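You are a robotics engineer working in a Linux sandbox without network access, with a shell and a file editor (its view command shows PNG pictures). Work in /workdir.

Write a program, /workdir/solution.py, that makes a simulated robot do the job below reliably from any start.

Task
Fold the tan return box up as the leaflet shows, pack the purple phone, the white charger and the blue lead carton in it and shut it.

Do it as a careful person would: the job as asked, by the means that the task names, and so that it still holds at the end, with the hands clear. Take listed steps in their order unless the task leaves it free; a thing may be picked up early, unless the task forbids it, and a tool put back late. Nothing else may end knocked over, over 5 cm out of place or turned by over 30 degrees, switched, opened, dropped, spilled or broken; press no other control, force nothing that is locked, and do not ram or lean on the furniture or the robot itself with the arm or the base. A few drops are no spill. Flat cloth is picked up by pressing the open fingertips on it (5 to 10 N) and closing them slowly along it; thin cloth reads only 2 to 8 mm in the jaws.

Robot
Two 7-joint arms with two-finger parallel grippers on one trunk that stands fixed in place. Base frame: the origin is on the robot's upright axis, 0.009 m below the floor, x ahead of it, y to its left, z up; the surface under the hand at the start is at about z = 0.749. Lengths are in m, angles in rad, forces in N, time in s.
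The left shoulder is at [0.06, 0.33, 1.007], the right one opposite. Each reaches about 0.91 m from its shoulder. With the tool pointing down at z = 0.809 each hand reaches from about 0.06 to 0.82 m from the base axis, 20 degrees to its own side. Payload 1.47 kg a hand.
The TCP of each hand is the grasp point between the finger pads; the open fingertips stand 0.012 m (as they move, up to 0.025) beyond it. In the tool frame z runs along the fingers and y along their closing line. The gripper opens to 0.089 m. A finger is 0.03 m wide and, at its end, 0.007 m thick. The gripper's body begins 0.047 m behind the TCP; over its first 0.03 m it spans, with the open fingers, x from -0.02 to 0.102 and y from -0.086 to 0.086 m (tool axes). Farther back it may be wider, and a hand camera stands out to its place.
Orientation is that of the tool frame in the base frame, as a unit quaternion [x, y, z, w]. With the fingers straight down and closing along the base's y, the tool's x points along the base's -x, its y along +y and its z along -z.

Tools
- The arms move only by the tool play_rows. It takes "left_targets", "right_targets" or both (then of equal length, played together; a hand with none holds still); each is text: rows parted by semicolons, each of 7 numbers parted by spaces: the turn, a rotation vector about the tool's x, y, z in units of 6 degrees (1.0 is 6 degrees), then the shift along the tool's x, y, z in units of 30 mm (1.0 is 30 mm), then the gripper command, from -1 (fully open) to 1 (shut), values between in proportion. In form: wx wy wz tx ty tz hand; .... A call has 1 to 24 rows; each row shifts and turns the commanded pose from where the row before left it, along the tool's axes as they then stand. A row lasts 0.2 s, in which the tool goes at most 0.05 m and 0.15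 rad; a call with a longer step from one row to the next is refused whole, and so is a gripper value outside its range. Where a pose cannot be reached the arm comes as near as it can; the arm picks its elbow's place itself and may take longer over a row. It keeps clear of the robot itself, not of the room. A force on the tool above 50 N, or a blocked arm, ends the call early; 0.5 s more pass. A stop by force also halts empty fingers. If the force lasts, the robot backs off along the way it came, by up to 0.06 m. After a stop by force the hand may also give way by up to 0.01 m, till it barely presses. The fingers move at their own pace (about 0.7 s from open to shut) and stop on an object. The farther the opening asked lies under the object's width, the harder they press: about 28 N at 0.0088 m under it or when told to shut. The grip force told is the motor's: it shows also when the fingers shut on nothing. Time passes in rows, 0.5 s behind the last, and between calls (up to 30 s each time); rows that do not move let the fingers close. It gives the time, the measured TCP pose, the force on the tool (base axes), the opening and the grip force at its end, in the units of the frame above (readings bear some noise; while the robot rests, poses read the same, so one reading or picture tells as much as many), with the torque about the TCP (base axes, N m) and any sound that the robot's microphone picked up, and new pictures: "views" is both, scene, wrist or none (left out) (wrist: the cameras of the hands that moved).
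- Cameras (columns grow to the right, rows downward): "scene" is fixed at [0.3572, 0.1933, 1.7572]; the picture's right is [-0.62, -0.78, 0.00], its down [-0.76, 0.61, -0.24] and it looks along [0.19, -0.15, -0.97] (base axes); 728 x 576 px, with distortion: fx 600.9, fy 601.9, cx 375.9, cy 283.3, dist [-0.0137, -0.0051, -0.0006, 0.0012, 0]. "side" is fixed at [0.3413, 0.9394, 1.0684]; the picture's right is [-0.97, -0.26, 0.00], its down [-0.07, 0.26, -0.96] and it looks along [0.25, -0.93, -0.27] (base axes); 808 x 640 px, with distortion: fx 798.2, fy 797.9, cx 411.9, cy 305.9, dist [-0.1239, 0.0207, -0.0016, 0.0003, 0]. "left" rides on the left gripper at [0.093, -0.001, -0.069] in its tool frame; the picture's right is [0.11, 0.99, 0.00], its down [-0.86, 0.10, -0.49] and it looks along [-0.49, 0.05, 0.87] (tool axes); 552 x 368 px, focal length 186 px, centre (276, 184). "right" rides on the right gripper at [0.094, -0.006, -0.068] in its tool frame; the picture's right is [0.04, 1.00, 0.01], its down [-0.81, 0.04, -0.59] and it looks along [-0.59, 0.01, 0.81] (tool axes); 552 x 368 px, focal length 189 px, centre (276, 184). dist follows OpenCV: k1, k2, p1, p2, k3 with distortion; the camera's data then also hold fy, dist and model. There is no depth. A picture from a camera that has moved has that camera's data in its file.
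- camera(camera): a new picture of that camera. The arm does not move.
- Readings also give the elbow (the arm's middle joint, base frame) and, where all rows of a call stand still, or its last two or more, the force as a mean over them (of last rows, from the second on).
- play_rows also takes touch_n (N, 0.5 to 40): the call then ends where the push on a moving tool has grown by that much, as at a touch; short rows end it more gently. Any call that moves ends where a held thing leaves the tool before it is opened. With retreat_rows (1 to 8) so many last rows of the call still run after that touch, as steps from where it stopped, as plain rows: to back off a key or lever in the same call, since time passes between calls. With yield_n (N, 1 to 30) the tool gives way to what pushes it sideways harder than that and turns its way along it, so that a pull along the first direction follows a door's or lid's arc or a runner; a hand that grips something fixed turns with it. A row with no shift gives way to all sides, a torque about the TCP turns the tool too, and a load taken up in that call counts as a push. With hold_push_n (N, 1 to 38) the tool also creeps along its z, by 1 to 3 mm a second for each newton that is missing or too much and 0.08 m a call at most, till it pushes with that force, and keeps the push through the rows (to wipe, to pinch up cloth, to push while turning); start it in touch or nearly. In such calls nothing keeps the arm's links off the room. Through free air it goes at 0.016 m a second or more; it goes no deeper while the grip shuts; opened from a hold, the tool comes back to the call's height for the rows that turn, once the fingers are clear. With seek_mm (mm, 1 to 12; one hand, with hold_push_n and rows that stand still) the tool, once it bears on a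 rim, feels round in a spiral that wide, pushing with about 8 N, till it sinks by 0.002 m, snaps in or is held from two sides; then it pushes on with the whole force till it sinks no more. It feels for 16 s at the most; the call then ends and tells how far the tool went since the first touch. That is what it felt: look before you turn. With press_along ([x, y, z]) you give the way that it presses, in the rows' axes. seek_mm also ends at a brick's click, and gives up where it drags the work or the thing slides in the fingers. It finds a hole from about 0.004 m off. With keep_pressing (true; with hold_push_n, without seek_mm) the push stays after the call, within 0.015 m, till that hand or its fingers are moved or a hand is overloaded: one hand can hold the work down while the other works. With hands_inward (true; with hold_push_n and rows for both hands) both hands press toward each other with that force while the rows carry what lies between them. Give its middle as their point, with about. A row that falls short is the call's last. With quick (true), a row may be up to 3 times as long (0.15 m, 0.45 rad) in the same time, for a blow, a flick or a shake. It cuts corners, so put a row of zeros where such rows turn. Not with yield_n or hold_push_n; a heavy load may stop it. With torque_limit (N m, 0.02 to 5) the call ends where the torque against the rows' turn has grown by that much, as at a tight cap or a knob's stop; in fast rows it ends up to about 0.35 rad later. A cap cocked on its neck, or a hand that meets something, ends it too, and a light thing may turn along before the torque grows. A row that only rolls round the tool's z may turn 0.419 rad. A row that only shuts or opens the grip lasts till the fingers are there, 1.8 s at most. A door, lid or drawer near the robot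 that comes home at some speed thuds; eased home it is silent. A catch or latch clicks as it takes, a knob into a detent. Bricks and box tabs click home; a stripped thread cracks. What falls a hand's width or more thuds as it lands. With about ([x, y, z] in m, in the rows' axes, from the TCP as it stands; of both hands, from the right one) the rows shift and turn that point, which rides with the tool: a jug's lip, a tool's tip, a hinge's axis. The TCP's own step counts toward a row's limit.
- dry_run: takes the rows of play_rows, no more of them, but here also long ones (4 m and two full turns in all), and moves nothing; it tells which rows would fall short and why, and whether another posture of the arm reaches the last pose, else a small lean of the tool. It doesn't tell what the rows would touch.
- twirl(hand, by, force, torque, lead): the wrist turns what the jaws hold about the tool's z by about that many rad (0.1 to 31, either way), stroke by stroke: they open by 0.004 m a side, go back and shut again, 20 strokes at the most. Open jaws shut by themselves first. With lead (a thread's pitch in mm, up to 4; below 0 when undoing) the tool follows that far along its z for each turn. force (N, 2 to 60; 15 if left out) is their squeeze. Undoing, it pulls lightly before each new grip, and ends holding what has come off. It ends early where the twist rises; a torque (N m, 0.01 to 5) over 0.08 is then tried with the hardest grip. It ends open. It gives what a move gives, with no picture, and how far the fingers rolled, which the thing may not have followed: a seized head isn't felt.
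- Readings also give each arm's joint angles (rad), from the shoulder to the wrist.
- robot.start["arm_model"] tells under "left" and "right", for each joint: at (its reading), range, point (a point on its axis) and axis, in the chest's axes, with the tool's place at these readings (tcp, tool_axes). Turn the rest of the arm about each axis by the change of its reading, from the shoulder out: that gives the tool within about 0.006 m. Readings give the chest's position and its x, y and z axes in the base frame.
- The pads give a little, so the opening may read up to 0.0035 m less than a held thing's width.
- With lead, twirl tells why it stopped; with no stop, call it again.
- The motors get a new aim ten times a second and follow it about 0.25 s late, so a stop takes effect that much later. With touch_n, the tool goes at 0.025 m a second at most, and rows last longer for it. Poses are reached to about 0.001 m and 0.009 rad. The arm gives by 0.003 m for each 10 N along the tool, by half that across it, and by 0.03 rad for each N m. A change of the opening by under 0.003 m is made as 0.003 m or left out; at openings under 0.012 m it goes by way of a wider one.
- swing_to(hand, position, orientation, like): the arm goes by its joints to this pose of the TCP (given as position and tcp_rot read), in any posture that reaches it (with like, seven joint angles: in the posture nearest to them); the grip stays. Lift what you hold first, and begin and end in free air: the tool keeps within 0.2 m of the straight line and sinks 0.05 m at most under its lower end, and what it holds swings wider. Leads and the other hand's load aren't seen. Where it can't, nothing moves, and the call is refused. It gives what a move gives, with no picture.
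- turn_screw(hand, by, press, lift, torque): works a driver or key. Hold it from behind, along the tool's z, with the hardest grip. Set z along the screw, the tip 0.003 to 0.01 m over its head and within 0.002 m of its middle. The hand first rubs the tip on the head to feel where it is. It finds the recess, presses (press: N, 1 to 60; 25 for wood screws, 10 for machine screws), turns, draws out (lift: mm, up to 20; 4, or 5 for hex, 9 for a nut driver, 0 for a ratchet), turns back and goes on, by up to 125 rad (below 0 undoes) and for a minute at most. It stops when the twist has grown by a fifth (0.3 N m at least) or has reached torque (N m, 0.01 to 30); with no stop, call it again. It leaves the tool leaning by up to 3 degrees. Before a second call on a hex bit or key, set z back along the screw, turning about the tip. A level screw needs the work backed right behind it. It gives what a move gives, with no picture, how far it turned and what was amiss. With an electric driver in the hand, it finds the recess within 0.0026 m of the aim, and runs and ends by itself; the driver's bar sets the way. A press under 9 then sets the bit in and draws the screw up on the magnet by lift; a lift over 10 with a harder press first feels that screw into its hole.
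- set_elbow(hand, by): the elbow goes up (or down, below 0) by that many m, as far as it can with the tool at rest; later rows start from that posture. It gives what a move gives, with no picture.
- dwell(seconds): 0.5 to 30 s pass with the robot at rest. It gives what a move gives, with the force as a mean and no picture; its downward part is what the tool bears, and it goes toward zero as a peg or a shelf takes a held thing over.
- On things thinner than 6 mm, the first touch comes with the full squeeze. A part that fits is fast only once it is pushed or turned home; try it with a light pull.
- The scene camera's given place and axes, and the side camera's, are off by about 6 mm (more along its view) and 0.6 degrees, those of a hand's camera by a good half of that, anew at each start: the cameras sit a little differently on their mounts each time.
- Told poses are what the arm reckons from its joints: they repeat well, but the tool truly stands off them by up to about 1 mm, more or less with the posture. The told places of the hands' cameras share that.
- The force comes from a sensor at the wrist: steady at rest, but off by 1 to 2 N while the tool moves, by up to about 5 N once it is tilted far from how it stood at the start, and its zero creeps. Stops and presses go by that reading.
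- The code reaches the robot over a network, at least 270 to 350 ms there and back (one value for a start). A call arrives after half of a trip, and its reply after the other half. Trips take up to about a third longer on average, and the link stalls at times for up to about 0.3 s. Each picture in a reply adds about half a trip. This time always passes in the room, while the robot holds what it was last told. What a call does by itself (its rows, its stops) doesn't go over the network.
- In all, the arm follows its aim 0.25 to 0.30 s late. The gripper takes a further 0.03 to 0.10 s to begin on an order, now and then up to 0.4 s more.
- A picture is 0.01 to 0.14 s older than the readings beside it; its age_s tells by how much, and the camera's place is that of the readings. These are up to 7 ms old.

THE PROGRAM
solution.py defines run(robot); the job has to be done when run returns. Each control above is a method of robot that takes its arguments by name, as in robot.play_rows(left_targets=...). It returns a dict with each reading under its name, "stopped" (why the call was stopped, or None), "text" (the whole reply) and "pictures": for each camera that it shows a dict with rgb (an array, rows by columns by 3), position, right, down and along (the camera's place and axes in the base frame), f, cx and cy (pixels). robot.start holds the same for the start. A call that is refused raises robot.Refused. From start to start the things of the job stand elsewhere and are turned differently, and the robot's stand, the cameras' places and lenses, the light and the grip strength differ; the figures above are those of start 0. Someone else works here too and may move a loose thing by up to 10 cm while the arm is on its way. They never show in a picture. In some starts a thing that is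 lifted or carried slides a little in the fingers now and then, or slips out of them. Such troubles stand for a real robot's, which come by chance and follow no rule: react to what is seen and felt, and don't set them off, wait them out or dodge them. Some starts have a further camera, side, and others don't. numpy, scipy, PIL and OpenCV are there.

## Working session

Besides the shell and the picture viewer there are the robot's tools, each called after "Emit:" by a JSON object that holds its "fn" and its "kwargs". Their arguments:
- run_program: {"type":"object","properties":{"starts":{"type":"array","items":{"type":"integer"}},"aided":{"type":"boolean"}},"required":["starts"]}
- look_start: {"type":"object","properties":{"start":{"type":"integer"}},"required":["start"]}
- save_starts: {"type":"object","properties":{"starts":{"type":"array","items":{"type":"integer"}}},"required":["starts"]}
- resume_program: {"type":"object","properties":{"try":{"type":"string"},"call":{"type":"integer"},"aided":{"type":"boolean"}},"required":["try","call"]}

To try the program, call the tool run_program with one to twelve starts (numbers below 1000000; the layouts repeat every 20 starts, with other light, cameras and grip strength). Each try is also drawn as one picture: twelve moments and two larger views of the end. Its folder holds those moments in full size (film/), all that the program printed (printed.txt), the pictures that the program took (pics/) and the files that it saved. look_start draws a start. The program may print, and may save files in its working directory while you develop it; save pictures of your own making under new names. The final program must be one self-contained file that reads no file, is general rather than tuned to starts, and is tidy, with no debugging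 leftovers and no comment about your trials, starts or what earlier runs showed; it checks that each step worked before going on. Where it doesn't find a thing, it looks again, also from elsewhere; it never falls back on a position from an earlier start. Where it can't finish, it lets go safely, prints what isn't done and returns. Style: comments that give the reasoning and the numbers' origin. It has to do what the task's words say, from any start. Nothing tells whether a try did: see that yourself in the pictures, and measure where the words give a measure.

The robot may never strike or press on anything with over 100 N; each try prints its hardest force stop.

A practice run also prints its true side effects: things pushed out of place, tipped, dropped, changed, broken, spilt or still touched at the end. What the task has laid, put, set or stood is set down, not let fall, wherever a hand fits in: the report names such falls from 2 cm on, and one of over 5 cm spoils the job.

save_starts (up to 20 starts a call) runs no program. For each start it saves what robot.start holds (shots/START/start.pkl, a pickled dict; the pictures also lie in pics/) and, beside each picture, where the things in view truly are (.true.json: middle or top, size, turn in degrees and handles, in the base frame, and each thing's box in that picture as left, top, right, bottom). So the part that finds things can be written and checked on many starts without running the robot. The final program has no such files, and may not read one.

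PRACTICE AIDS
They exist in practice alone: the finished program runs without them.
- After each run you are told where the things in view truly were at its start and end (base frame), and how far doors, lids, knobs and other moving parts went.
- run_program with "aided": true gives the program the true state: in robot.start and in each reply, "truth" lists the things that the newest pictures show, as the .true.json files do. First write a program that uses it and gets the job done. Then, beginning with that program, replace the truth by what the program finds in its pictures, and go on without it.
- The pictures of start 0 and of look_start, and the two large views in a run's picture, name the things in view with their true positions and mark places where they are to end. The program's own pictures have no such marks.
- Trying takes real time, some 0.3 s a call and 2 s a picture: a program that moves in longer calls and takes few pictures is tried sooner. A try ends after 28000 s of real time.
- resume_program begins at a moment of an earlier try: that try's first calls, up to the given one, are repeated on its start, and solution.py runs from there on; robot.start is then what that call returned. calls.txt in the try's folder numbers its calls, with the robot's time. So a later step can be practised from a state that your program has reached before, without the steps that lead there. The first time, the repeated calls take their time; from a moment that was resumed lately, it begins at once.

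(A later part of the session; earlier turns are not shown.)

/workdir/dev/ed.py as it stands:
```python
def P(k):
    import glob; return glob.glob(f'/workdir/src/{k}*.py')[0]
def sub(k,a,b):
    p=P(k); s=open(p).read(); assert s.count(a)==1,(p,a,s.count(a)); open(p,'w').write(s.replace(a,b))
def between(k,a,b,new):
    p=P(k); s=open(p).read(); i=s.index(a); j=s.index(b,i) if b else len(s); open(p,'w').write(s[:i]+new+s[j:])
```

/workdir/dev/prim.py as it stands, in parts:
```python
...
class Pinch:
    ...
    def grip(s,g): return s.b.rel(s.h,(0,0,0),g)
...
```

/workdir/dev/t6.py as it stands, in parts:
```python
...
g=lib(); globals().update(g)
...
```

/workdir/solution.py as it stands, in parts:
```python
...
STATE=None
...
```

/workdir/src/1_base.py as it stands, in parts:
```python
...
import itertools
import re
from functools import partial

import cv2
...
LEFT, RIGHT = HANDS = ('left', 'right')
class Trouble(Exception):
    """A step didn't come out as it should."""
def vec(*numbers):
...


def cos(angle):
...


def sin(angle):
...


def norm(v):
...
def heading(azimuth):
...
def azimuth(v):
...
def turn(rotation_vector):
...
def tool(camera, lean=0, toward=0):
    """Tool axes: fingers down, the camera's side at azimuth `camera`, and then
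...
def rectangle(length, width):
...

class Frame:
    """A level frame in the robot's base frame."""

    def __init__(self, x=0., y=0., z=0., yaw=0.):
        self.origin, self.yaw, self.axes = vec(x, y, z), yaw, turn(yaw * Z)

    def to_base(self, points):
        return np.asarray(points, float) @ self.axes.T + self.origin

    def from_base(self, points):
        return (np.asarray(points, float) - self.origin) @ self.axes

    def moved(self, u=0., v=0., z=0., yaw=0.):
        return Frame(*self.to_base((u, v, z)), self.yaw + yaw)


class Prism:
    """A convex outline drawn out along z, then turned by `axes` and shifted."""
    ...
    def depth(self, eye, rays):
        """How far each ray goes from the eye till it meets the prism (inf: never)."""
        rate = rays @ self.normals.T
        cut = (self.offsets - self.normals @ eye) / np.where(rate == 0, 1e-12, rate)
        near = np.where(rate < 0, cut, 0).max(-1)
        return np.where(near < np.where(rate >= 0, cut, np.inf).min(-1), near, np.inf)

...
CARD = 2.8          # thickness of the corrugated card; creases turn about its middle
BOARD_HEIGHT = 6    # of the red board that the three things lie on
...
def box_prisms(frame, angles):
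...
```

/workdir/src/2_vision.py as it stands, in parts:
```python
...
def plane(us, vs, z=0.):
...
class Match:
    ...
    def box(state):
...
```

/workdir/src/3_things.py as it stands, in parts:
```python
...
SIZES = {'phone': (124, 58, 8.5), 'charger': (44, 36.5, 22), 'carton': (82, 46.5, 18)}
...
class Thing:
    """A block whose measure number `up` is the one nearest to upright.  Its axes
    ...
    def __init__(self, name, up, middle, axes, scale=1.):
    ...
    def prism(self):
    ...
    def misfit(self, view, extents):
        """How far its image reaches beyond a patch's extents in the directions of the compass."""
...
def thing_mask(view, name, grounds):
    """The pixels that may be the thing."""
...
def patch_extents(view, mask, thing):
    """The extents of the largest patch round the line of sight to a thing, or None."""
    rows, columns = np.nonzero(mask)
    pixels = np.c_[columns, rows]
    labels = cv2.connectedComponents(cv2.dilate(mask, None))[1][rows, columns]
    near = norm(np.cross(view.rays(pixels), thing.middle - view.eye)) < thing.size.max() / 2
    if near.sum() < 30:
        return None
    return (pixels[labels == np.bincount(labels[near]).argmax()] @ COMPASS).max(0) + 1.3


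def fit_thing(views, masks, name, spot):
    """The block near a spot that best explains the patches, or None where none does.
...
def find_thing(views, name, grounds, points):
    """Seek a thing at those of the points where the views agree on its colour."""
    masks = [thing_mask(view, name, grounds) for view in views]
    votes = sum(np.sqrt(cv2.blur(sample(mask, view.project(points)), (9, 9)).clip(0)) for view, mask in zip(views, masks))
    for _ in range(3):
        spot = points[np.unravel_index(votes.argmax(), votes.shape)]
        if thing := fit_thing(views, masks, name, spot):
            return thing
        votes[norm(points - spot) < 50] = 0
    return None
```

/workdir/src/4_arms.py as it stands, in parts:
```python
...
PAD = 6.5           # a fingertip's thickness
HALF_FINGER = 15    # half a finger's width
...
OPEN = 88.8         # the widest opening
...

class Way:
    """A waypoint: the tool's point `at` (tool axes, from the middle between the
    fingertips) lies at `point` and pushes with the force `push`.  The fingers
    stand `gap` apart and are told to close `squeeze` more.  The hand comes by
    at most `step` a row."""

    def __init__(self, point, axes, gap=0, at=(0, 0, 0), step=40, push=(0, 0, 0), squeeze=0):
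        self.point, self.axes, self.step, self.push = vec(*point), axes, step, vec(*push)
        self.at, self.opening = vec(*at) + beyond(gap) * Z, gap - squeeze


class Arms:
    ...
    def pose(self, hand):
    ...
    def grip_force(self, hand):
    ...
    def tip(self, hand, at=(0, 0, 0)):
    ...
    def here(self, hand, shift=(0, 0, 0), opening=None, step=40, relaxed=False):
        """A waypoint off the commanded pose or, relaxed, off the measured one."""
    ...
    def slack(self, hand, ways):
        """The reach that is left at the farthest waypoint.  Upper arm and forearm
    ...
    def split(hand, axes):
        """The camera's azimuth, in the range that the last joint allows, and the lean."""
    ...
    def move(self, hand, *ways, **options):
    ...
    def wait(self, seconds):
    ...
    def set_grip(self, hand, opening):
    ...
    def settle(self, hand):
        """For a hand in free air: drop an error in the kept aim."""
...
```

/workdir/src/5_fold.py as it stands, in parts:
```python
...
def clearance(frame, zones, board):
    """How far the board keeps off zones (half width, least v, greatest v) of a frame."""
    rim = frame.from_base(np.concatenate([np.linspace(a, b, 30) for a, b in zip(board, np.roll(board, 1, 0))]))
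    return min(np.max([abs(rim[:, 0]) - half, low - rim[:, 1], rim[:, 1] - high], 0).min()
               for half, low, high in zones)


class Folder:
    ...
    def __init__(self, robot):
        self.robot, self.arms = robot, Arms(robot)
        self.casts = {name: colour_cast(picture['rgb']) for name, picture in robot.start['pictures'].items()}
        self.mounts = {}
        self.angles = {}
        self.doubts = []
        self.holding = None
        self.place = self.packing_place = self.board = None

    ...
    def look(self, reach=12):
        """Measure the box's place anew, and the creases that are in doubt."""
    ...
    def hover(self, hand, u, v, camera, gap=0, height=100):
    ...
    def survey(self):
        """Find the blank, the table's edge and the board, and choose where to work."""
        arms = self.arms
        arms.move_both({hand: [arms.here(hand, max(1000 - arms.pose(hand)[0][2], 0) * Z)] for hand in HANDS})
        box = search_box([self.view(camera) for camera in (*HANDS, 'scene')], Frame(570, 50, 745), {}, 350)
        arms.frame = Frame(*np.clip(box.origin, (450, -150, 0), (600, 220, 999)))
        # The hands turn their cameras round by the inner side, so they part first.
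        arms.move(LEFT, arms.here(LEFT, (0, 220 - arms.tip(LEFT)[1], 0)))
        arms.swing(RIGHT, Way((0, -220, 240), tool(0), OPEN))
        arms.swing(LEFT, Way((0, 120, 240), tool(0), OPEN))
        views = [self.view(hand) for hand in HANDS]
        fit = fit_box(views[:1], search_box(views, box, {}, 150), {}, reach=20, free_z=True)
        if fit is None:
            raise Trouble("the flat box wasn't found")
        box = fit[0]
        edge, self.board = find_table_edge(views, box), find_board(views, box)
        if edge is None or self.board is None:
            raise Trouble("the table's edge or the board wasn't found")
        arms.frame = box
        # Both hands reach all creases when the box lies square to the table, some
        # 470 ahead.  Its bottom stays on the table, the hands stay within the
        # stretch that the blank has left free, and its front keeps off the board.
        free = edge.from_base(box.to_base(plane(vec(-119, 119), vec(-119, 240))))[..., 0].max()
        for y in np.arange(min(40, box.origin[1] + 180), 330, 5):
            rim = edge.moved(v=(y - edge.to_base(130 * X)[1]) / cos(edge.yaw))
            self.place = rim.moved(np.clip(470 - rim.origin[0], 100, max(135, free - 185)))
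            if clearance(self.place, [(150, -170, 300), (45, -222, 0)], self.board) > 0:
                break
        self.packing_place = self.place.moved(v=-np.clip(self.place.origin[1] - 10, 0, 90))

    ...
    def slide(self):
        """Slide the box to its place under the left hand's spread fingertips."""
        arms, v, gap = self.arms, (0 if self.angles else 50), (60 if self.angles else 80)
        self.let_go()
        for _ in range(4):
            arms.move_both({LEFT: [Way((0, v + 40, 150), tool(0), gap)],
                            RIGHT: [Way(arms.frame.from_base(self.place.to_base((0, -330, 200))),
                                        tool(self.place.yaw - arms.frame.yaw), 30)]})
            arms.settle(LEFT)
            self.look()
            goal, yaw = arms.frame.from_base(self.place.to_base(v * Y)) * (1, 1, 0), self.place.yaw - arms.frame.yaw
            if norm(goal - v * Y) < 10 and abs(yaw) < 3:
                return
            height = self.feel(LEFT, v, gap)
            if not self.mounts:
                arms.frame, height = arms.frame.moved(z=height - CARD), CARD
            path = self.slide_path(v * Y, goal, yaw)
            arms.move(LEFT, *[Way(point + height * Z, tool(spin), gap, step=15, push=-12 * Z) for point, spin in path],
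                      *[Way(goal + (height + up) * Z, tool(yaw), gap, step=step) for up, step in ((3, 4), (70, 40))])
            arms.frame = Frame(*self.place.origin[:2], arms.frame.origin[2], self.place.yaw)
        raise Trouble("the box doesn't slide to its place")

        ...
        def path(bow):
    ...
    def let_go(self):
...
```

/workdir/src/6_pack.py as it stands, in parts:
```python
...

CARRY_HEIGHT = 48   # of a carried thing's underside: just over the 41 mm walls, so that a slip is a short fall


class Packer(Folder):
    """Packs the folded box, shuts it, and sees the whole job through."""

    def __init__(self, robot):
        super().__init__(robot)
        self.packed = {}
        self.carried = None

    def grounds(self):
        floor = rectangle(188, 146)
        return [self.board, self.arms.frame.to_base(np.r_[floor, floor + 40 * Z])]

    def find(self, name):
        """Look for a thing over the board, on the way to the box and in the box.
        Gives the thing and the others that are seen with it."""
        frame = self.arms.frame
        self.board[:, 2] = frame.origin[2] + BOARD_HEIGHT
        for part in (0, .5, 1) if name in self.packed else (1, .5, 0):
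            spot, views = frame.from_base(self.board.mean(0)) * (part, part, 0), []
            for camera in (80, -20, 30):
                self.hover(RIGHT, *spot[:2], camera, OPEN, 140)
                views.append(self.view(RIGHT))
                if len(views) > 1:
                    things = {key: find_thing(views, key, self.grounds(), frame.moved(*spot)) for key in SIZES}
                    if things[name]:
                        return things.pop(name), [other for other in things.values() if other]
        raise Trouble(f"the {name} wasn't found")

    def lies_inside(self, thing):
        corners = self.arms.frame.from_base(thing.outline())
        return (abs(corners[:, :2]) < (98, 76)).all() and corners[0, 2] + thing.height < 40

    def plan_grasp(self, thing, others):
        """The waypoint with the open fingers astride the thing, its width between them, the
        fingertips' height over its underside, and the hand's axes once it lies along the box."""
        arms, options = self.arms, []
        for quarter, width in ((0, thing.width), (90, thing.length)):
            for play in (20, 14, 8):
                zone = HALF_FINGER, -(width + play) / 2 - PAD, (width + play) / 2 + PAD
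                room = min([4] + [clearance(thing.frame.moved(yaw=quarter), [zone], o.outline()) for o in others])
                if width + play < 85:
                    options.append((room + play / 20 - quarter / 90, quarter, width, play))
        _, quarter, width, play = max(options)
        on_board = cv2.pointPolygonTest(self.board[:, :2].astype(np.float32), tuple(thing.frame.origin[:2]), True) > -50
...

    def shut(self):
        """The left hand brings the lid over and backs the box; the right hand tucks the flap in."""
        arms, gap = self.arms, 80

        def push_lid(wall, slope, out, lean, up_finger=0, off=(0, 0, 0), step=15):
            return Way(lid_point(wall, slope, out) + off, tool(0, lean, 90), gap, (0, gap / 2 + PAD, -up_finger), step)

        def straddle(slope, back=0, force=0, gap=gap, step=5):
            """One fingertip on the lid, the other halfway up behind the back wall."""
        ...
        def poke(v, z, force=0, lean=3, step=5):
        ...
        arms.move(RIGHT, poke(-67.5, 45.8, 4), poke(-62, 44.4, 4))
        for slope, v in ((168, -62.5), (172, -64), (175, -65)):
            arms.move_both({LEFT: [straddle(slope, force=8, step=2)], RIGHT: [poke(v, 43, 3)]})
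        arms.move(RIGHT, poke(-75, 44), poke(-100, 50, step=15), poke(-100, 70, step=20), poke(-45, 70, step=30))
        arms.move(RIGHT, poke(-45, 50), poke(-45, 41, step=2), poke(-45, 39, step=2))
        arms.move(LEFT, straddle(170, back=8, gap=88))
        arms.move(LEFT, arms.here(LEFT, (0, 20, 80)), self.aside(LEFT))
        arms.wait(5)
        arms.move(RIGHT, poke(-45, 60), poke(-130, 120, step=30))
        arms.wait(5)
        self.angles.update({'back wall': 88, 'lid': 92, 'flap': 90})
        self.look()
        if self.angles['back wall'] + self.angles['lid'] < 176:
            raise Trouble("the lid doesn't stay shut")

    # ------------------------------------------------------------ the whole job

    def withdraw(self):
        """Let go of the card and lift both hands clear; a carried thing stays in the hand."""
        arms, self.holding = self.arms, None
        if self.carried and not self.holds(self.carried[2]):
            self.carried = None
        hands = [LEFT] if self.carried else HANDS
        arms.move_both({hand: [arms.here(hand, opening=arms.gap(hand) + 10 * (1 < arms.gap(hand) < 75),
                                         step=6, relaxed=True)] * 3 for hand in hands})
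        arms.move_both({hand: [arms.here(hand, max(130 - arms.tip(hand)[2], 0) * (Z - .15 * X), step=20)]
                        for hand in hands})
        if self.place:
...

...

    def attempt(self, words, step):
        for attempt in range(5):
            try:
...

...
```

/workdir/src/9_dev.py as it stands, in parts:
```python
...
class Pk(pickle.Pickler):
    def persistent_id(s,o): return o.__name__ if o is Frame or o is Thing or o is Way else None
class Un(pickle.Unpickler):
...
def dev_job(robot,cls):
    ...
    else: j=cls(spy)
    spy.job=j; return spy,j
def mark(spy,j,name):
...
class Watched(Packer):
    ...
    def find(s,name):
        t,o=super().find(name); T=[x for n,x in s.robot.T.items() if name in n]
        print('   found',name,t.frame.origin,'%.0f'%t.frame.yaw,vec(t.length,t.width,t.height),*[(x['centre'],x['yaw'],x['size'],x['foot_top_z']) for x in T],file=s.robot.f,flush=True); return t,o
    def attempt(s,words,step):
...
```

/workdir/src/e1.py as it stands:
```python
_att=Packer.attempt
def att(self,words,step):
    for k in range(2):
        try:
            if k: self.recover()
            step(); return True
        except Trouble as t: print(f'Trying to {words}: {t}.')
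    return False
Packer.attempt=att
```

View /workdir/dev/a.png

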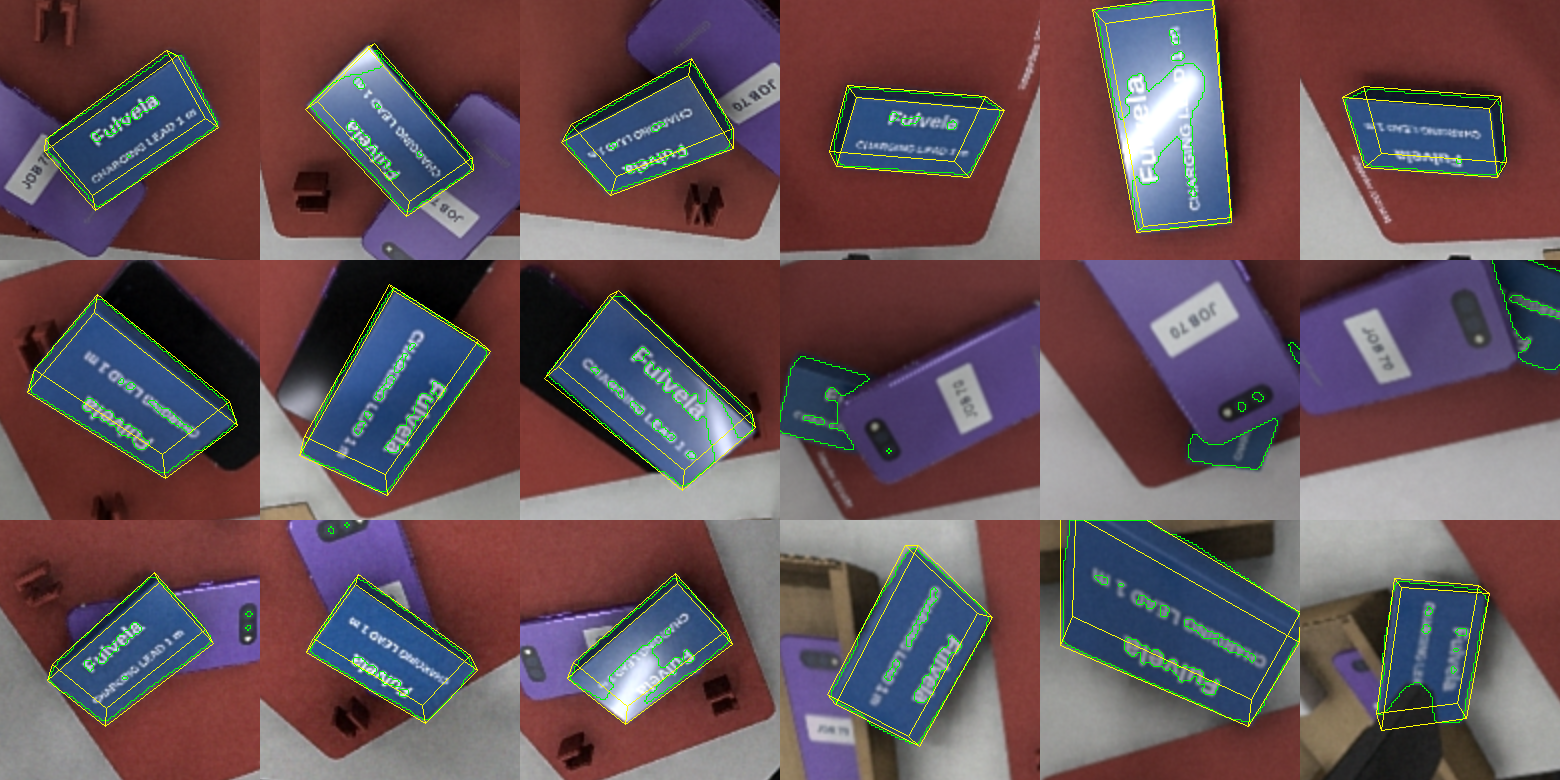

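```bash
cd /workdir
python3 - <<'E'
import sys; sys.path.insert(0,'dev')
from ed import *
sub(1,'''        """How far each ray goes from the eye till it meets the prism (inf: never)."""''','''        """How far each ray goes from its eye till it meets the prism (inf: never)."""''')
sub(1,"cut = (self.offsets - self.normals @ eye)","cut = (self.offsets - eye @ self.normals.T)")
sub(1,"class Frame:",'''def perimeter(corners, count):
    return np.concatenate([np.linspace(a, b, count) for a, b in zip(corners, np.roll(corners, 1, 0))])


class Frame:''')
sub(5,"frame.from_base(np.concatenate([np.linspace(a, b, 30) for a, b in zip(board, np.roll(board, 1, 0))]))","frame.from_base(perimeter(board, 30))")
sub(5,"self.place = self.packing_place = self.board = None","self.place = self.packing_place = self.board = self.edge = None")
sub(5,"        arms.frame = box\n","        arms.frame, self.edge = box, edge\n")
between(3,"    for _ in range(3):\n        spot","    return None\n\n\n",'''    for _ in range(4):
        spot = points[np.unravel_index(votes.argmax(), votes.shape)]
        thing = fit_thing(views, masks, name, spot)
        if thing and abs(thing.corners()[:, 2].min() - spot[2]) < 28:
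            return thing
        votes[norm(points - spot) < 50] = 0
''')
sub(4,"class Way:",'''def underside(width, gap):
    """Points round the parts of the hand that lead when it comes down with that gap and
    closes to that width: pads, their backings, the links, the body, the drive.  They lie
    2 outside the parts, in tool axes from the middle between the fingertips."""
    parts = [(-17, 17, width / 2, gap / 2 + PAD + 2, 0), (-17, 17, width / 2, gap / 2 + 15, -13),
             (-27, 27, 0, gap / 2 + 27, -45), (-30, 104, 0, gap / 2 + 44, -72), (-62, 0, 0, 45, -110)]
    half = np.concatenate([perimeter(vec((a, c, z), (b, c, z), (b, d, z), (a, d, z)), 14) for a, b, c, d, z in parts])
    return np.r_[half, half * (1, -1, 1)]


class Way:''')
between(6,"    def __init__(self, robot):","    def shut(self):",'''    def __init__(self, robot):
        super().__init__(robot)
        self.last_seen, self.picks = {}, dict.fromkeys(SIZES, 0)
        self.bumps = []
        self.carried = None

    def grounds(self):
        floor = rectangle(188, 146)
        return [self.board, self.arms.frame.to_base(np.r_[floor, floor + 40 * Z])]

    def find(self, name):
        """Look for a thing where it was last, over the board, on the way to the box and
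        in the box.  Gives the thing and the others that are seen with it."""
        frame = self.arms.frame
        self.board[:, 2] = frame.origin[2] + BOARD_HEIGHT
        spots = list(np.linspace(self.board.mean(0), frame.origin, 3))
        if name in self.last_seen:
            spots.insert(0, self.last_seen[name])
        centred = False
        while spots:
            spot, views = spots.pop(0), []
            for camera in (80, -10, -100):
                self.hover(RIGHT, *frame.from_base(spot)[:2], camera, OPEN, 125)
                views.append(self.view(RIGHT))
            x, y, _ = self.edge.from_base(spot)
            points = self.edge.to_base(plane(np.arange(max(x - 200, 0), x + 200, 4), np.arange(y - 220, y + 220, 4)))
            points[..., 2] = frame.origin[2] + 18
            things = {key: thing for key in SIZES if (thing := find_thing(views, key, self.grounds(), points))}
            self.last_seen.update({key: thing.middle for key, thing in things.items()})
            if name in things:
                if centred or norm((things[name].middle - spot)[:2]) < 50:
                    return things.pop(name), things.values()
                centred = True
                spots.insert(0, things[name].middle)
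        raise Trouble(f"the {name} wasn't found")

    def plan_grasp(self, thing, others):
        """Of the grasps that the hand can reach and that fit between the things round
        about, the one that is squarest, most central and deepest."""
        arms, frame = self.arms, self.arms.frame
        obstacles = [Prism(rectangle(3000, 3000)[:, :2], 50, np.eye(3), frame.origin - 50 * Z),
                     Prism(self.board[:, :2], BOARD_HEIGHT, np.eye(3), frame.origin * Z),
                     *box_prisms(frame, self.angles).values(), *[other.prism() for other in others], *self.bumps]
        self.bumps = []
        lying, spot = frame.axes.T @ thing.axes, spot_for(thing)
        top = frame.from_base(thing.middle) + thing.height / 2 * lying[:, 2]
        wanted = np.clip(thing.height - 5, 12, 20)
        # Far off, the wrist has to lean.  A pitch keeps the pads flat on the thing, so it costs less than a roll.
        options = vec(*itertools.product((0, 90), (0, 180), range(-16, 17, 4), (0, 4, 8, 14, 22, 32), (1, -1),
                                         (0, .15, -.15, .3, -.3), (0, 12)))
        costs, best = abs(options) @ (.4, 0, 2.5, 1, 0, 80, 1), (np.inf, None)
        for k in np.argsort(costs):
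            if costs[k] > best[0]:
                break
            quarter, flip, roll, pitch, pitch_sign, off_centre, tighter = options[k]
            length, width = thing.size[:2][::-1 if quarter else 1]
            square, pitched, gap = lying @ tool(quarter + flip), turn(pitch_sign * pitch * Y), width + 20 - tighter
            axes = square @ turn(roll * X) @ pitched
            camera, lean = arms.split(RIGHT, axes)
            if gap > 86 or abs(camera - 5) > 130 or norm(lean) > 40:
                continue
            entry = top + off_centre * length * square[:, 0]
            eyes = frame.to_base(entry + (underside(width, gap) - 80 * Z) @ axes.T)
            free = min(prism.depth(eyes, frame.axes @ axes[:, 2]).min() for prism in obstacles) - 80
            slant = width / 2 * sin(abs(roll))
            depth = min(wanted + slant, free + 1)
            cost = costs[k] + .02 * abs(camera) + 4 * (wanted + slant - depth)
            if depth - slant > 4 and cost < best[0]:
                packing = tool(-quarter) @ pitched
                shift = thing.height * Z + off_centre * length * heading(-quarter) + depth * packing[:, 2]
                way = Way(entry + depth * axes[:, 2], axes, width)
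                if arms.slack(RIGHT, [way, Way(spot + shift + CARRY_HEIGHT * Z, packing, width)]) > 6:
                    best = cost, Grasp(thing, way.point, axes, width, gap, packing, shift)
        if not best[1]:
            raise Trouble(f"the fingers can't get at the {thing.name}")
        return best[1]

    def holds(self, width):
        return abs(self.arms.gap(RIGHT) - width) < max(4, .15 * width) and self.arms.grip_force(RIGHT) > 3

    def pick(self, grasp):
        arms, thing = self.arms, grasp.thing

        def astride(back, step=30, gap=grasp.gap):
            return Way(grasp.point - back * grasp.axes[:, 2], grasp.axes, grasp.width, step=step, squeeze=grasp.width - gap)

        arms.move(RIGHT, astride(75, gap=OPEN))
        arms.settle(RIGHT)
        view = self.view(RIGHT)
        extents = patch_extents(view, thing_mask(view, thing.name, self.grounds()), thing)
        if extents is None or np.median(abs(thing.misfit(view, extents))) > 5:
            raise Trouble(f"the {thing.name} isn't where it was")
        arms.move(RIGHT, *[astride(60)] * 3)
        if arms.move(RIGHT, astride(0, 5), touch_n=5) and norm(arms.tip(RIGHT) - grasp.point) > 7:
            tips = [arms.frame.to_base(arms.tip(RIGHT, side * (grasp.gap + PAD) / 2 * Y)) for side in (1, -1)]
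            self.bumps = [Prism(rectangle(24, 24)[:, :2], 50, np.eye(3), tip - 50 * Z) for tip in tips]
            raise Trouble(f'a finger met something beside the {thing.name}')
        # The carton is soft and gets about 8 N; the others get the full grip.
        arms.set_grip(RIGHT, grasp.width - 3.5 if thing.name == 'carton' else max(grasp.width - 11, 0))
        for _ in range(2):
            if arms.grip_force(RIGHT) < 6:
                arms.set_grip(RIGHT, arms.opening[RIGHT] - 3.1)
        if not self.holds(grasp.width):
            raise Trouble(f'the fingers missed the {thing.name}')
        self.carried = grasp._replace(width=arms.gap(RIGHT))
        lift = max(CARRY_HEIGHT - arms.frame.from_base(thing.corners())[:, 2].min(), 10)
        arms.move(RIGHT, arms.here(RIGHT, lift * (Z - grasp.axes[:, 2] * (1, 1, 0)), step=15), carrying=True)

    def lower(self, spot):
        """Carry the thing over a spot, lower it till it bears, and give the height of its underside."""
        arms, grasp = self.arms, self.carried

        def way(z, step):
            return Way(spot + grasp.shift + z * Z, grasp.packing, grasp.width, step=step,
                       squeeze=grasp.width - arms.opening[RIGHT])

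        arms.move(RIGHT, way(CARRY_HEIGHT, 30), carrying=True)
        self.look()
        if self.holds(grasp.width):
            arms.move(RIGHT, way(CARRY_HEIGHT, 5), way(8, 5), way(-4, 2), touch_n=3.5, carrying=True)
        if not self.holds(grasp.width):
            raise Trouble(f'the {grasp.thing.name} slipped out')
        return arms.tip(RIGHT)[2] - grasp.shift[2]

    def lay_over(self, thing, spot):
        """Lay a thing that stands on edge flat: the front finger tips it, and its upper
        edge rides down on the pad of the other."""
        foot = spot + (0, thing.width / 2, CARD)

        def pad(angle, depth, play):
            gap = thing.width + play
            return Way(foot + thing.height * vec(0, cos(angle), sin(angle)) - depth * Z,
                       tool(0, min(90 - angle, 6), 90), gap, (0, -gap / 2, 0), 5)

        self.arms.move(RIGHT, *[pad(*stage) for stage in ((90, 19, 8), (80, 17, 10), (68, 14, 12), (55, 12, 14),
                                                          (42, 10, 16), (30, 8, 18), (20, 7, 20), (12, 6, 22))])
        self.arms.move(RIGHT, self.arms.here(RIGHT, (0, 9, -3), step=3))

    def put(self):
        arms, grasp = self.arms, self.carried
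        spot = spot_for(grasp.thing)
        if self.lower(spot) > 20 and self.lower(spot := spot * .8) > 20:
            raise Trouble(f"the {grasp.thing.name} doesn't go down into the box")
        self.carried, self.last_seen[grasp.thing.name] = None, arms.frame.to_base(spot)
        arms.set_grip(RIGHT, grasp.width + 7)
        if grasp.thing.up != 2:
            self.lay_over(grasp.thing, spot)
        arms.move(RIGHT, arms.here(RIGHT, 50 * Z, step=15))

    def lies_well(self, thing):
        """Flat, under the lid's height, and clear of where the wings and the flap go in.
        A thing that isn't at its own spot is moved there, unless that has failed twice."""
        corners = self.arms.frame.from_base(thing.corners())
        at_spot = (abs(corners - spot_for(thing)) - thing.size / 2)[:, :2].max() < 10
        return (((corners > (-89, -63, -9)) & (corners < (89, 75, 38))).all()
                and (at_spot or self.picks[thing.name] > 2))

    def pack(self, name):
        self.let_go()
        self.arms.move(LEFT, Way((0, 330, 200), tool(0), OPEN))
        for _ in range(4):
            if not self.carried:
                thing, others = self.find(name)
                if self.lies_well(thing):
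                    return
                self.picks[name] += 1
                self.pick(self.plan_grasp(thing, others))
            self.put()
        raise Trouble(f"the {name} doesn't lie well in the box")

''')
sub(6,"class Packer(Folder):",'''# Where and how the fingertips take a thing, its width between them and their gap before they
# close; the hand's axes once it lies along the box, and the fingertips' place from its underside.
Grasp = namedtuple('Grasp', 'thing point axes width gap packing shift')


def spot_for(thing):
    """The phone lies along the front wall, the charger and the carton side by side along the back
    wall, with room for the fingers.  What stands on edge is set down before its spot."""
    length, width, _ = thing.scale * vec(*SIZES[thing.name])
    spot = {'phone': vec(0, width / 2 - 52, 0), 'charger': vec(46, 52 - width / 2, 0),
            'carton': vec(length / 2 - 74, 61 - width / 2, 0)}[thing.name]
    return spot - (thing.up != 2) * (thing.height + thing.width) / 2 * Y


class Packer(Folder):''')
sub(6,"so that a slip is a short fall\n\n","so that a slip is a short fall\n")
sub(1,"import re\n","import re\nfrom collections import namedtuple\n")
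sub(6,'''        if self.carried and not self.holds(self.carried[2]):
            self.carried = None''','''        if self.carried and not self.holds(self.carried.width):
            self.last_seen[self.carried.thing.name], self.carried = arms.pose(RIGHT)[0], None''')
between(6,"        arms.move(RIGHT, poke(-45, 60), poke(-130, 120, step=30))","    # ------------------------------------------------------------ the whole",'''        arms.move(RIGHT, poke(-45, 80))
        arms.wait(5)
        # Left to itself, the lid has to stay level with the front wall's top, which is 41 high.
        touched = arms.move(RIGHT, poke(-45, 36, step=3), touch_n=2.5)
        height = arms.tip(RIGHT, -HALF_FINGER * X)[2]
        arms.move(RIGHT, poke(-45, 60), poke(-130, 120, step=30))
        self.angles.update({'back wall': 88, 'lid': 92, 'flap': 90})
        self.look()
        if not touched or height > 46 or self.angles['back wall'] + self.angles['lid'] < 165:
            raise Trouble("the lid doesn't stay shut")

''')
sub(9,"o is Frame or o is Thing or o is Way","o is Frame or o is Thing or o is Way or o is Grasp or o is Prism")
between(9,"        print('   found'","    def attempt",'''        print('   found',name,s.arms.frame.from_base(t.middle),'yaw %.0f tilt %.0f'%(azimuth(t.axes[:,0])-s.arms.frame.yaw,np.degrees(np.arccos(t.axes[2,2]))),t.size,*[f"err{t.middle-1000*vec(*x['centre'])} {sorted(round(1000*q) for q in x['size'])}" for x in T],file=s.robot.f,flush=True); return t,o
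    def plan_grasp(s,*a):
        t0=time.process_time(); g=super().plan_grasp(*a); c,l=s.arms.split(RIGHT,g.axes)
        print('   grasp',g.point,'cam %.0f'%c,l[:2],'w %.1f gap %.1f'%(g.width,g.gap),g.shift,'%.1fs'%(time.process_time()-t0),file=s.robot.f,flush=True); return g
''')
sub(9,"    spy.job=j; return spy,j","    if STATE and j.edge is None: j.edge=j.place.moved(-110)\n    spy.job=j; return spy,j")
E
sed -i 's/range(2)/range(3)/' src/e1.py; ./mk e1 63 phone
```

```text
resume 063_start4 call 237
```

Emit:
{"fn": "resume_program", "kwargs": {"try": "063_start4", "call": 237, "aided": true}}

```text
start 4: the program ran to its end; ended at 807 s after 143 calls; force stops 0; side effects: none; picture: runs/067_start4/film.png
truly, at the start (base frame, m): tan return box middle [0.631, 0.17, 0.735], turned 11.0 degrees; purple phone middle [0.646, -0.148, 0.766], turned 151.0 degrees; tan return box inside top [0.631, 0.172, 0.736], turned 11.0 degrees; white charger middle [0.725, -0.114, 0.751], turned 61.0 degrees; blue lead carton middle [0.799, -0.127, 0.748], turned 89.0 degrees; red job board middle [0.719, -0.139, 0.745], turned 109.0 degrees; tan return box left side middle [0.52, 0.149, 0.735], turned to 0.0 degrees (shut 90.0, open 0.0); tan return box left back ear middle [0.503, 0.24, 0.735], turned to 0.0 degrees (shut 90.0, open 0.0); tan return box left front ear middle [0.537, 0.056, 0.735], turned to 0.0 degrees (shut 90.0, open 0.0); tan return box inner wall middle [0.656, 0.035, 0.735], turned to 0.0 degrees (shut 90.0, open 0.0); tan return box wall top middle [0.652, 0.056, 0.735], turned to 0.0 degrees (shut 90.0, open 0.0); tan return box left lid wing middle [0.495, 0.331, 0.735], turned to 0.0 degrees (shut 90.0, open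 0.0); tan return box front wall middle [0.648, 0.078, 0.735], turned to -0.0 degrees (shut 90.0, open 0.0); tan return box back wall middle [0.614, 0.262, 0.735], turned to -0.0 degrees (shut 90.0, open 0.0)
truly, at the end (base frame, m): tan return box middle [0.603, 0.07, 0.735], turned 9.0 degrees; purple phone middle [0.607, 0.041, 0.74], turned 99.0 degrees; tan return box inside top [0.603, 0.072, 0.736], turned 9.0 degrees; blue lead carton middle [0.567, 0.103, 0.745], turned 8.0 degrees; tan return box wall top middle [0.614, 0.0, 0.773], turned to 88.3 degrees (shut 90.0, open 0.0); tan return box front wall middle [0.615, -0.004, 0.754], turned to 89.2 degrees (shut 90.0, open 0.0); tan return box lid flap middle [0.613, 0.008, 0.758], turned to 85.9 degrees (shut 90.0, open 0.0); tan return box inner wall middle [0.613, 0.004, 0.754], turned to 90.6 degrees (shut 90.0, open 0.0); tan return box left front ear middle [0.544, -0.011, 0.754], turned to 89.5 degrees (shut 90.0, open 0.0); tan return box right front ear middle [0.684, 0.011, 0.754], turned to 89.5 degrees (shut 90.0, open 0.0); red job board middle [0.719, -0.139, 0.745], turned 109.0 degrees; tan return box lid middle [0.602, 0.077, 0.773], turned to 93.1 degrees (shut 90.0, open 0.0); tan return box left lid wing middle [0.515, 0.061, 0.759], turned to 93.5 degrees (shut 90.0, open 0.0); tan return box right lid wing middle [0.689, 0.088, 0.759], turned to 97.3 degrees (shut 90.0, open 0.0); tan return box left side middle [0.51, 0.056, 0.754], turned to 88.9 degrees (shut 90.0, open 0.0); tan return box right side middle [0.697, 0.084, 0.754], turned to 88.9 degrees (shut 90.0, open 0.0)
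truly, parts that move: tan return box left side turns from 90 (shut) to 0 (open) degrees: 0 at the start, 0 to 90.7 on the way, 88.9 at the end; tan return box left back ear turns from 90 (shut) to 0 (open) degrees: 0 at the start, 0 to 90.1 on the way, 89.2 at the end; tan return box left front ear turns from 90 (shut) to 0 (open) degrees: 0 at the start, 0 to 95.6 on the way, 89.5 at the end; tan return box inner wall turns from 90 (shut) to 0 (open) degrees: 0 at the start, 0 to 109.1 on the way, 90.6 at the end; tan return box wall top turns from 90 (shut) to 0 (open) degrees: 0 at the start, 0 to 98.4 on the way, 88.3 at the end; tan return box left lid wing turns from 90 (shut) to 0 (open) degrees: 0 at the start, 0 to 166.9 on the way, 93.5 at the end; tan return box front wall turns from 90 (shut) to 0 (open) degrees: -0 at the start, -0 to 91 on the way, 89.2 at the end; tan return box back wall turns from 90 (shut) to 0 (open) degrees: -0 at the start, -0.1 to 90.7 on the way, 86.6 at the end
  at call 273
Trying to pack the phone: the fingers can't get at the phone.
  at call 299
Trying to pack the charger: stopped in row 1 (right hand): the held thing left the tool; the commanded pose is now the measured one.
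The box is folded, packed and shut.
time 805.5 calls 380
```

```bash
cd /workdir && ./t - pack | grep -v -E 'hover|withdraw|pack L' | cut -c1-120
```

```text
===== pack the phone
[239] let_go R:2.0,-9.9,88.0 F0.6,-0.4,0.0 g0.0/23 | BW=42 F=51 FW=89 IW=91 LBE=88 LFE=90 LS=89 RBE=90 RFE=90 RS=89 WT=8
   found phone [  11.9 -229.4   32. ] yaw 86 tilt 3 [112.4   7.7  52.6] err[ 0.4 -0.6 -1.1] [8, 54, 116]
   grasp [  11.7 -229.6   38.3] cam 86 [ 2.2 -1.6] w 7.7 gap 27.7 [ 0.   0.  32.6] 0.0s
[253] pick R:9.2,-233.1,125.2 F0.2,-0.6,0.1 g88.9/0 |  | box 3.1,-1.6 -0
[254] pick R:9.3,-233.5,125.1 F-0.3,-1.1,-0.3 g88.9/0 |  | box 3.1,-1.6 -0
[256] pick R:10.5,-232.0,97.1 F0.1,-0.8,-0.1 g28.0/0 |  | box 3.1,-1.6 -0
[257] pick R:11.8,-229.5,37.3 F-0.2,-0.7,0.6 g28.0/0 |  | box 3.1,-1.6 -0
[258] pick R:11.5,-229.4,37.4 F-0.9,-0.5,0.4 g8.0/28 |  | box 3.1,-1.6 -0
[259] pick R:10.6,-231.2,82.4 F0.4,-1.1,-0.9 g8.0/28 |  | box 3.1,-1.6 -0
[260] lower R:0.0,-56.0,80.2 F0.0,-1.1,-1.1 g8.0/28 |  | box 3.1,-1.6 -0
   look err [-1.2  1.4] -0.21 BW=44(42.1) LID=0(0.5)
[263] lower R:1.0,-55.5,36.7 F0.0,-0.5,0.6 g8.0/28 |  | box 1.6,-1.5 0 stopped in row 14 (right hand): the force on the 
[264] put R:-0.3,-56.2,36.4 F0.2,-0.5,0.2 g15.0/0 |  | box 0.9,-5.4 0
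[265] lay_over R:-0.8,-15.8,9.1 F0.5,0.1,1.8 g30.1/0 |  | box 1.1,-10.5 0
[266] lay_over R:0.5,-9.8,8.9 F-0.2,-3.7,5.7 g30.8/2 |  | box 1.1,-10.5 0
[267] put R:-1.0,-7.7,55.4 F0.5,-0.7,-0.2 g30.4/0 |  | box 1.1,-10.5 0
   found phone [  0.3 -39.4   9.7] yaw -1 tilt 2 [111.8  52.3   7.7] err[-0.3  0.3  2.5] [8, 54, 116]
!!!!! TROUBLE the fingers can't get at the phone
   look err [-1.8 -0.2] -0.13 BW=42(40.7) LID=0(-0.0)
   found phone [  1.  -28.9   9.2] yaw -0 tilt 1 [112.1  52.4   7.7] err[-0.5  0.2  2.1] [8, 54, 116]
===== pack the charger
   found charger [  61.5 -232.9   21.2] yaw 52 tilt 3 [45.7 37.9 22.8] err[-0.6  0.4  3.1] [24, 38, 47]
   grasp [  62.3 -231.6   14.9] cam 52 [ 6.1 -3.2] w 37.9 gap 57.9 [1.2 0.  5. ] 0.0s
[293] pick R:56.5,-241.5,101.0 F0.5,-0.4,-0.1 g88.9/0 |  | box 1.8,0.1 1
[295] pick R:58.8,-239.2,76.3 F0.2,-0.8,0.2 g58.1/0 |  | box 1.8,0.1 1
[296] pick R:61.3,-232.9,17.2 F0.4,-0.7,0.3 g58.1/0 |  | box 1.8,0.1 1
[297] pick R:61.5,-232.7,14.7 F0.7,-0.9,0.5 g38.5/27 |  | box 1.8,0.1 1
[298] pick R:60.0,-237.3,54.2 F0.4,-0.6,0.2 g37.4/1 |  | box 1.8,0.1 1
[299] lower R:59.6,-229.6,53.0 F0.2,-0.6,0.0 g26.9/0 |  | box 1.8,0.1 1 stopped in row 1 (right hand): the held thing le
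!!!!! TROUBLE stopped in row 1 (right hand): the held thing left the tool; the commanded pose is now the measured one
   look err [-1.6 -0. ] -0.10 BW=42(40.7) LID=0(-0.0)
   found charger [  59.1 -237.7   21.1] yaw 50 tilt 1 [45.7 37.9 22.8] err[-0.1  0.4  2.9] [24, 38, 47]
   grasp [  60.  -236.7   14.7] cam 50 [ 3.4 -3.8] w 37.9 gap 57.9 [1.2 0.  5. ] 0.0s
[312] pick R:54.5,-241.3,100.8 F0.3,-0.6,0.2 g88.9/0 |  | box 1.6,0.0 1
[314] pick R:55.5,-239.8,77.5 F0.1,-0.6,0.2 g57.7/0 |  | box 1.6,0.0 1
[315] pick R:59.7,-236.1,17.2 F0.1,-0.9,0.2 g57.7/0 |  | box 1.6,0.0 1
[316] pick R:59.9,-236.1,15.0 F0.0,-1.3,0.9 g38.5/28 |  | box 1.6,0.0 1
[317] pick R:57.2,-239.0,53.9 F0.3,-0.9,-0.4 g38.5/28 |  | box 1.6,0.0 1
[318] lower R:48.3,32.9,53.0 F0.7,-1.0,-0.5 g38.5/28 |  | box 1.6,0.0 1
   look err [-1.2  1.6] -0.07 BW=43(40.7) LID=0(-0.0)
[321] lower R:49.1,33.3,12.6 F0.5,-0.8,0.8 g38.5/28 |  | box 1.2,-1.6 1 stopped in row 12 (right hand): the force on the
[322] put R:49.0,33.2,13.3 F0.5,-1.0,0.0 g45.1/0 | RBE=87 | box 1.2,-1.6 1
[323] put R:48.9,33.1,63.2 F0.2,-0.5,-0.1 g45.1/0 |  | box 1.2,-1.6 1
   found charger [47.1 33.3 19.3] yaw 1 tilt 0 [46.  38.2 23. ] err[-0.8  0.2  4.2] [24, 38, 47]
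===== pack the carton
   found carton [ 166.6 -221.2   16. ] yaw 80 tilt 0 [84.8 48.1 18.6] err[0.  0.2 0.8] [18, 49, 87]
   grasp [ 169.  -221.7   13.9] cam 80 [ -2.  -11.8] w 48.1 gap 68.1 [0.  0.  6.9] 2.5s
[337] pick R:149.9,-219.3,97.0 F0.1,-1.0,0.4 g88.9/0 |  | box 1.2,-1.6 1
[339] pick R:154.9,-220.6,76.1 F0.5,-1.2,0.5 g67.9/0 |  | box 1.2,-1.6 1
[340] pick R:166.9,-223.1,16.8 F0.1,-1.1,0.2 g67.9/0 |  | box 1.2,-1.6 1
[341] pick R:167.4,-222.9,13.8 F0.3,-0.9,0.3 g50.0/17 |  | box 1.2,-1.6 1
[342] pick R:159.1,-221.2,55.2 F0.1,-1.2,0.3 g50.0/16 |  | box 1.2,-1.6 1
[343] lower R:-31.1,36.1,55.8 F0.5,-1.3,-0.5 g50.0/18 |  | box 1.2,-1.6 1
   look err [-1.4  1.6] -0.05 BW=40(40.7) LID=0(-0.0)
[346] lower R:-31.0,36.6,15.4 F0.7,-0.9,0.4 g50.0/17 |  | box 1.4,-1.6 0 stopped in row 12 (right hand): the force on th
[347] put R:-32.0,36.8,15.4 F0.2,-0.6,0.1 g56.7/0 |  | box 1.4,-1.6 0
[348] put R:-32.1,36.7,65.8 F0.4,-0.7,-0.1 g56.7/0 |  | box 1.4,-1.6 0
   found carton [-30.1  36.7  15.3] yaw -1 tilt 1 [86.  48.8 18.9] err[-0.8  0.2  3.1] [18, 49, 87]
```

```bash
cd /workdir && python3 - <<'E'
import sys; sys.path.insert(0,'dev')
from ed import *
sub(6,"    def find(self, name):",'''    def fixtures(self):
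        """The table, the board and the box."""
        frame = self.arms.frame
        return [Prism(rectangle(3000, 3000)[:, :2], 50, np.eye(3), frame.origin - 50 * Z),
                Prism(self.board[:, :2], BOARD_HEIGHT, np.eye(3), frame.origin * Z),
                *box_prisms(frame, self.angles).values()]

    def grounded(self, thing):
        """Pictures tell heights only to some mm, so what nearly lies flat on the ground is put there."""
        drop = min(prism.depth(thing.middle + 9 * Z, -Z) for prism in self.fixtures()) - 9 - thing.height / 2
        if abs(drop) > 6 or thing.axes[2, 2] < cos(5):
            return thing
        return Thing(thing.name, thing.up, thing.middle - drop * Z, turn(azimuth(thing.axes[:, 0]) * Z), thing.scale)

    def find(self, name):''')
sub(6,"return things.pop(name), things.values()","return self.grounded(things.pop(name)), things.values()")
between(6,"        obstacles = [Prism(rectangle(3000","        self.bumps = []\n        lying","        obstacles = self.fixtures() + [other.prism() for other in others] + self.bumps\n")
sub(6,"np.clip(thing.height - 5, 12, 20)","np.clip(thing.height - 5, 12, 15)")
sub(6,'''((90, 19, 8), (80, 17, 10), (68, 14, 12), (55, 12, 14),
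                                                          (42, 10, 16), (30, 8, 18), (20, 7, 20), (12, 6, 22))''','''((90, 14, 8), (80, 13, 10), (68, 12, 12), (55, 11, 14),
                                                          (42, 10, 16), (30, 8, 18), (20, 7, 20), (12, 5, 22))''')
sub(6,"(0, 9, -3), step=3","9 * Y, step=3")
sub(6,"grasp.width - 3.5 if","grasp.width - 2 if")
sub(6,"about 8 N","about 10 N")
sub(6,'''                if self.lies_well(thing):''','''                if norm(thing.middle - self.arms.frame.origin) < 170:
                    self.look()
                if self.lies_well(thing):''')
E
cat > s <<'E'
#!/usr/bin/env python3
"s run : one-line summary per step and start"
import sys,glob,re
for d in sorted(glob.glob('/workdir/runs/%03d_*/'%int(sys.argv[1]))):
    o=[]; A={}; n=0; err=0; step=''
    try: L=list(open(d+'trace.txt'))+['===== end']
    except OSError: continue
    keep={'right side':'RS','left side':'LS','back ears':'RBE LBE','front ears':'RFE LFE','right the':'RS LS','lock':'FW WT IW','right wing':'RW','left wing':'LW','flap':'F','back wall':'BW LID F','shut':'BW LID F RW LW'}; P=[]
    for l in L:
        m=re.match(r'\[(\d+)\] (\d+)s (\w*)',l)
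        if m:
            n,t=m[1],m[2]; new=dict(re.findall(r'([A-Z]+)=(-?\d+)',l)); A.update(new)
            if m[3]=='pinch' and ',8.' in l.split(' F')[0][-5:]+',8.'*bool(re.search(r',[789]\.\d$',l.split(' F')[0])): P.append('/'.join(new.values()) or '0')
            if 'click' in l: o.append('click'*l.count('click'))
        m=re.match(r'   look err \[ *(\S+) +(\S+) *\]',l)
        if m and 'RS' in A: err=max(err,abs(float(m[1])),abs(float(m[2])))
        if l.startswith('!!!!!'): o.append(f'\n   !!{n} {l[14:90].strip()}\n  ')
        if l.startswith('====='):
            for k,v in keep.items():
                if k in step: o.append(','.join(f'{x}{A.get(x,"?")}' for x in v.split()))
            step=l
    print(d.split('/')[-2],f'{t}s err{err} pinch',*P,'|',*o)
E
chmod +x s; ./mk e1
```

```text
(no output)
```

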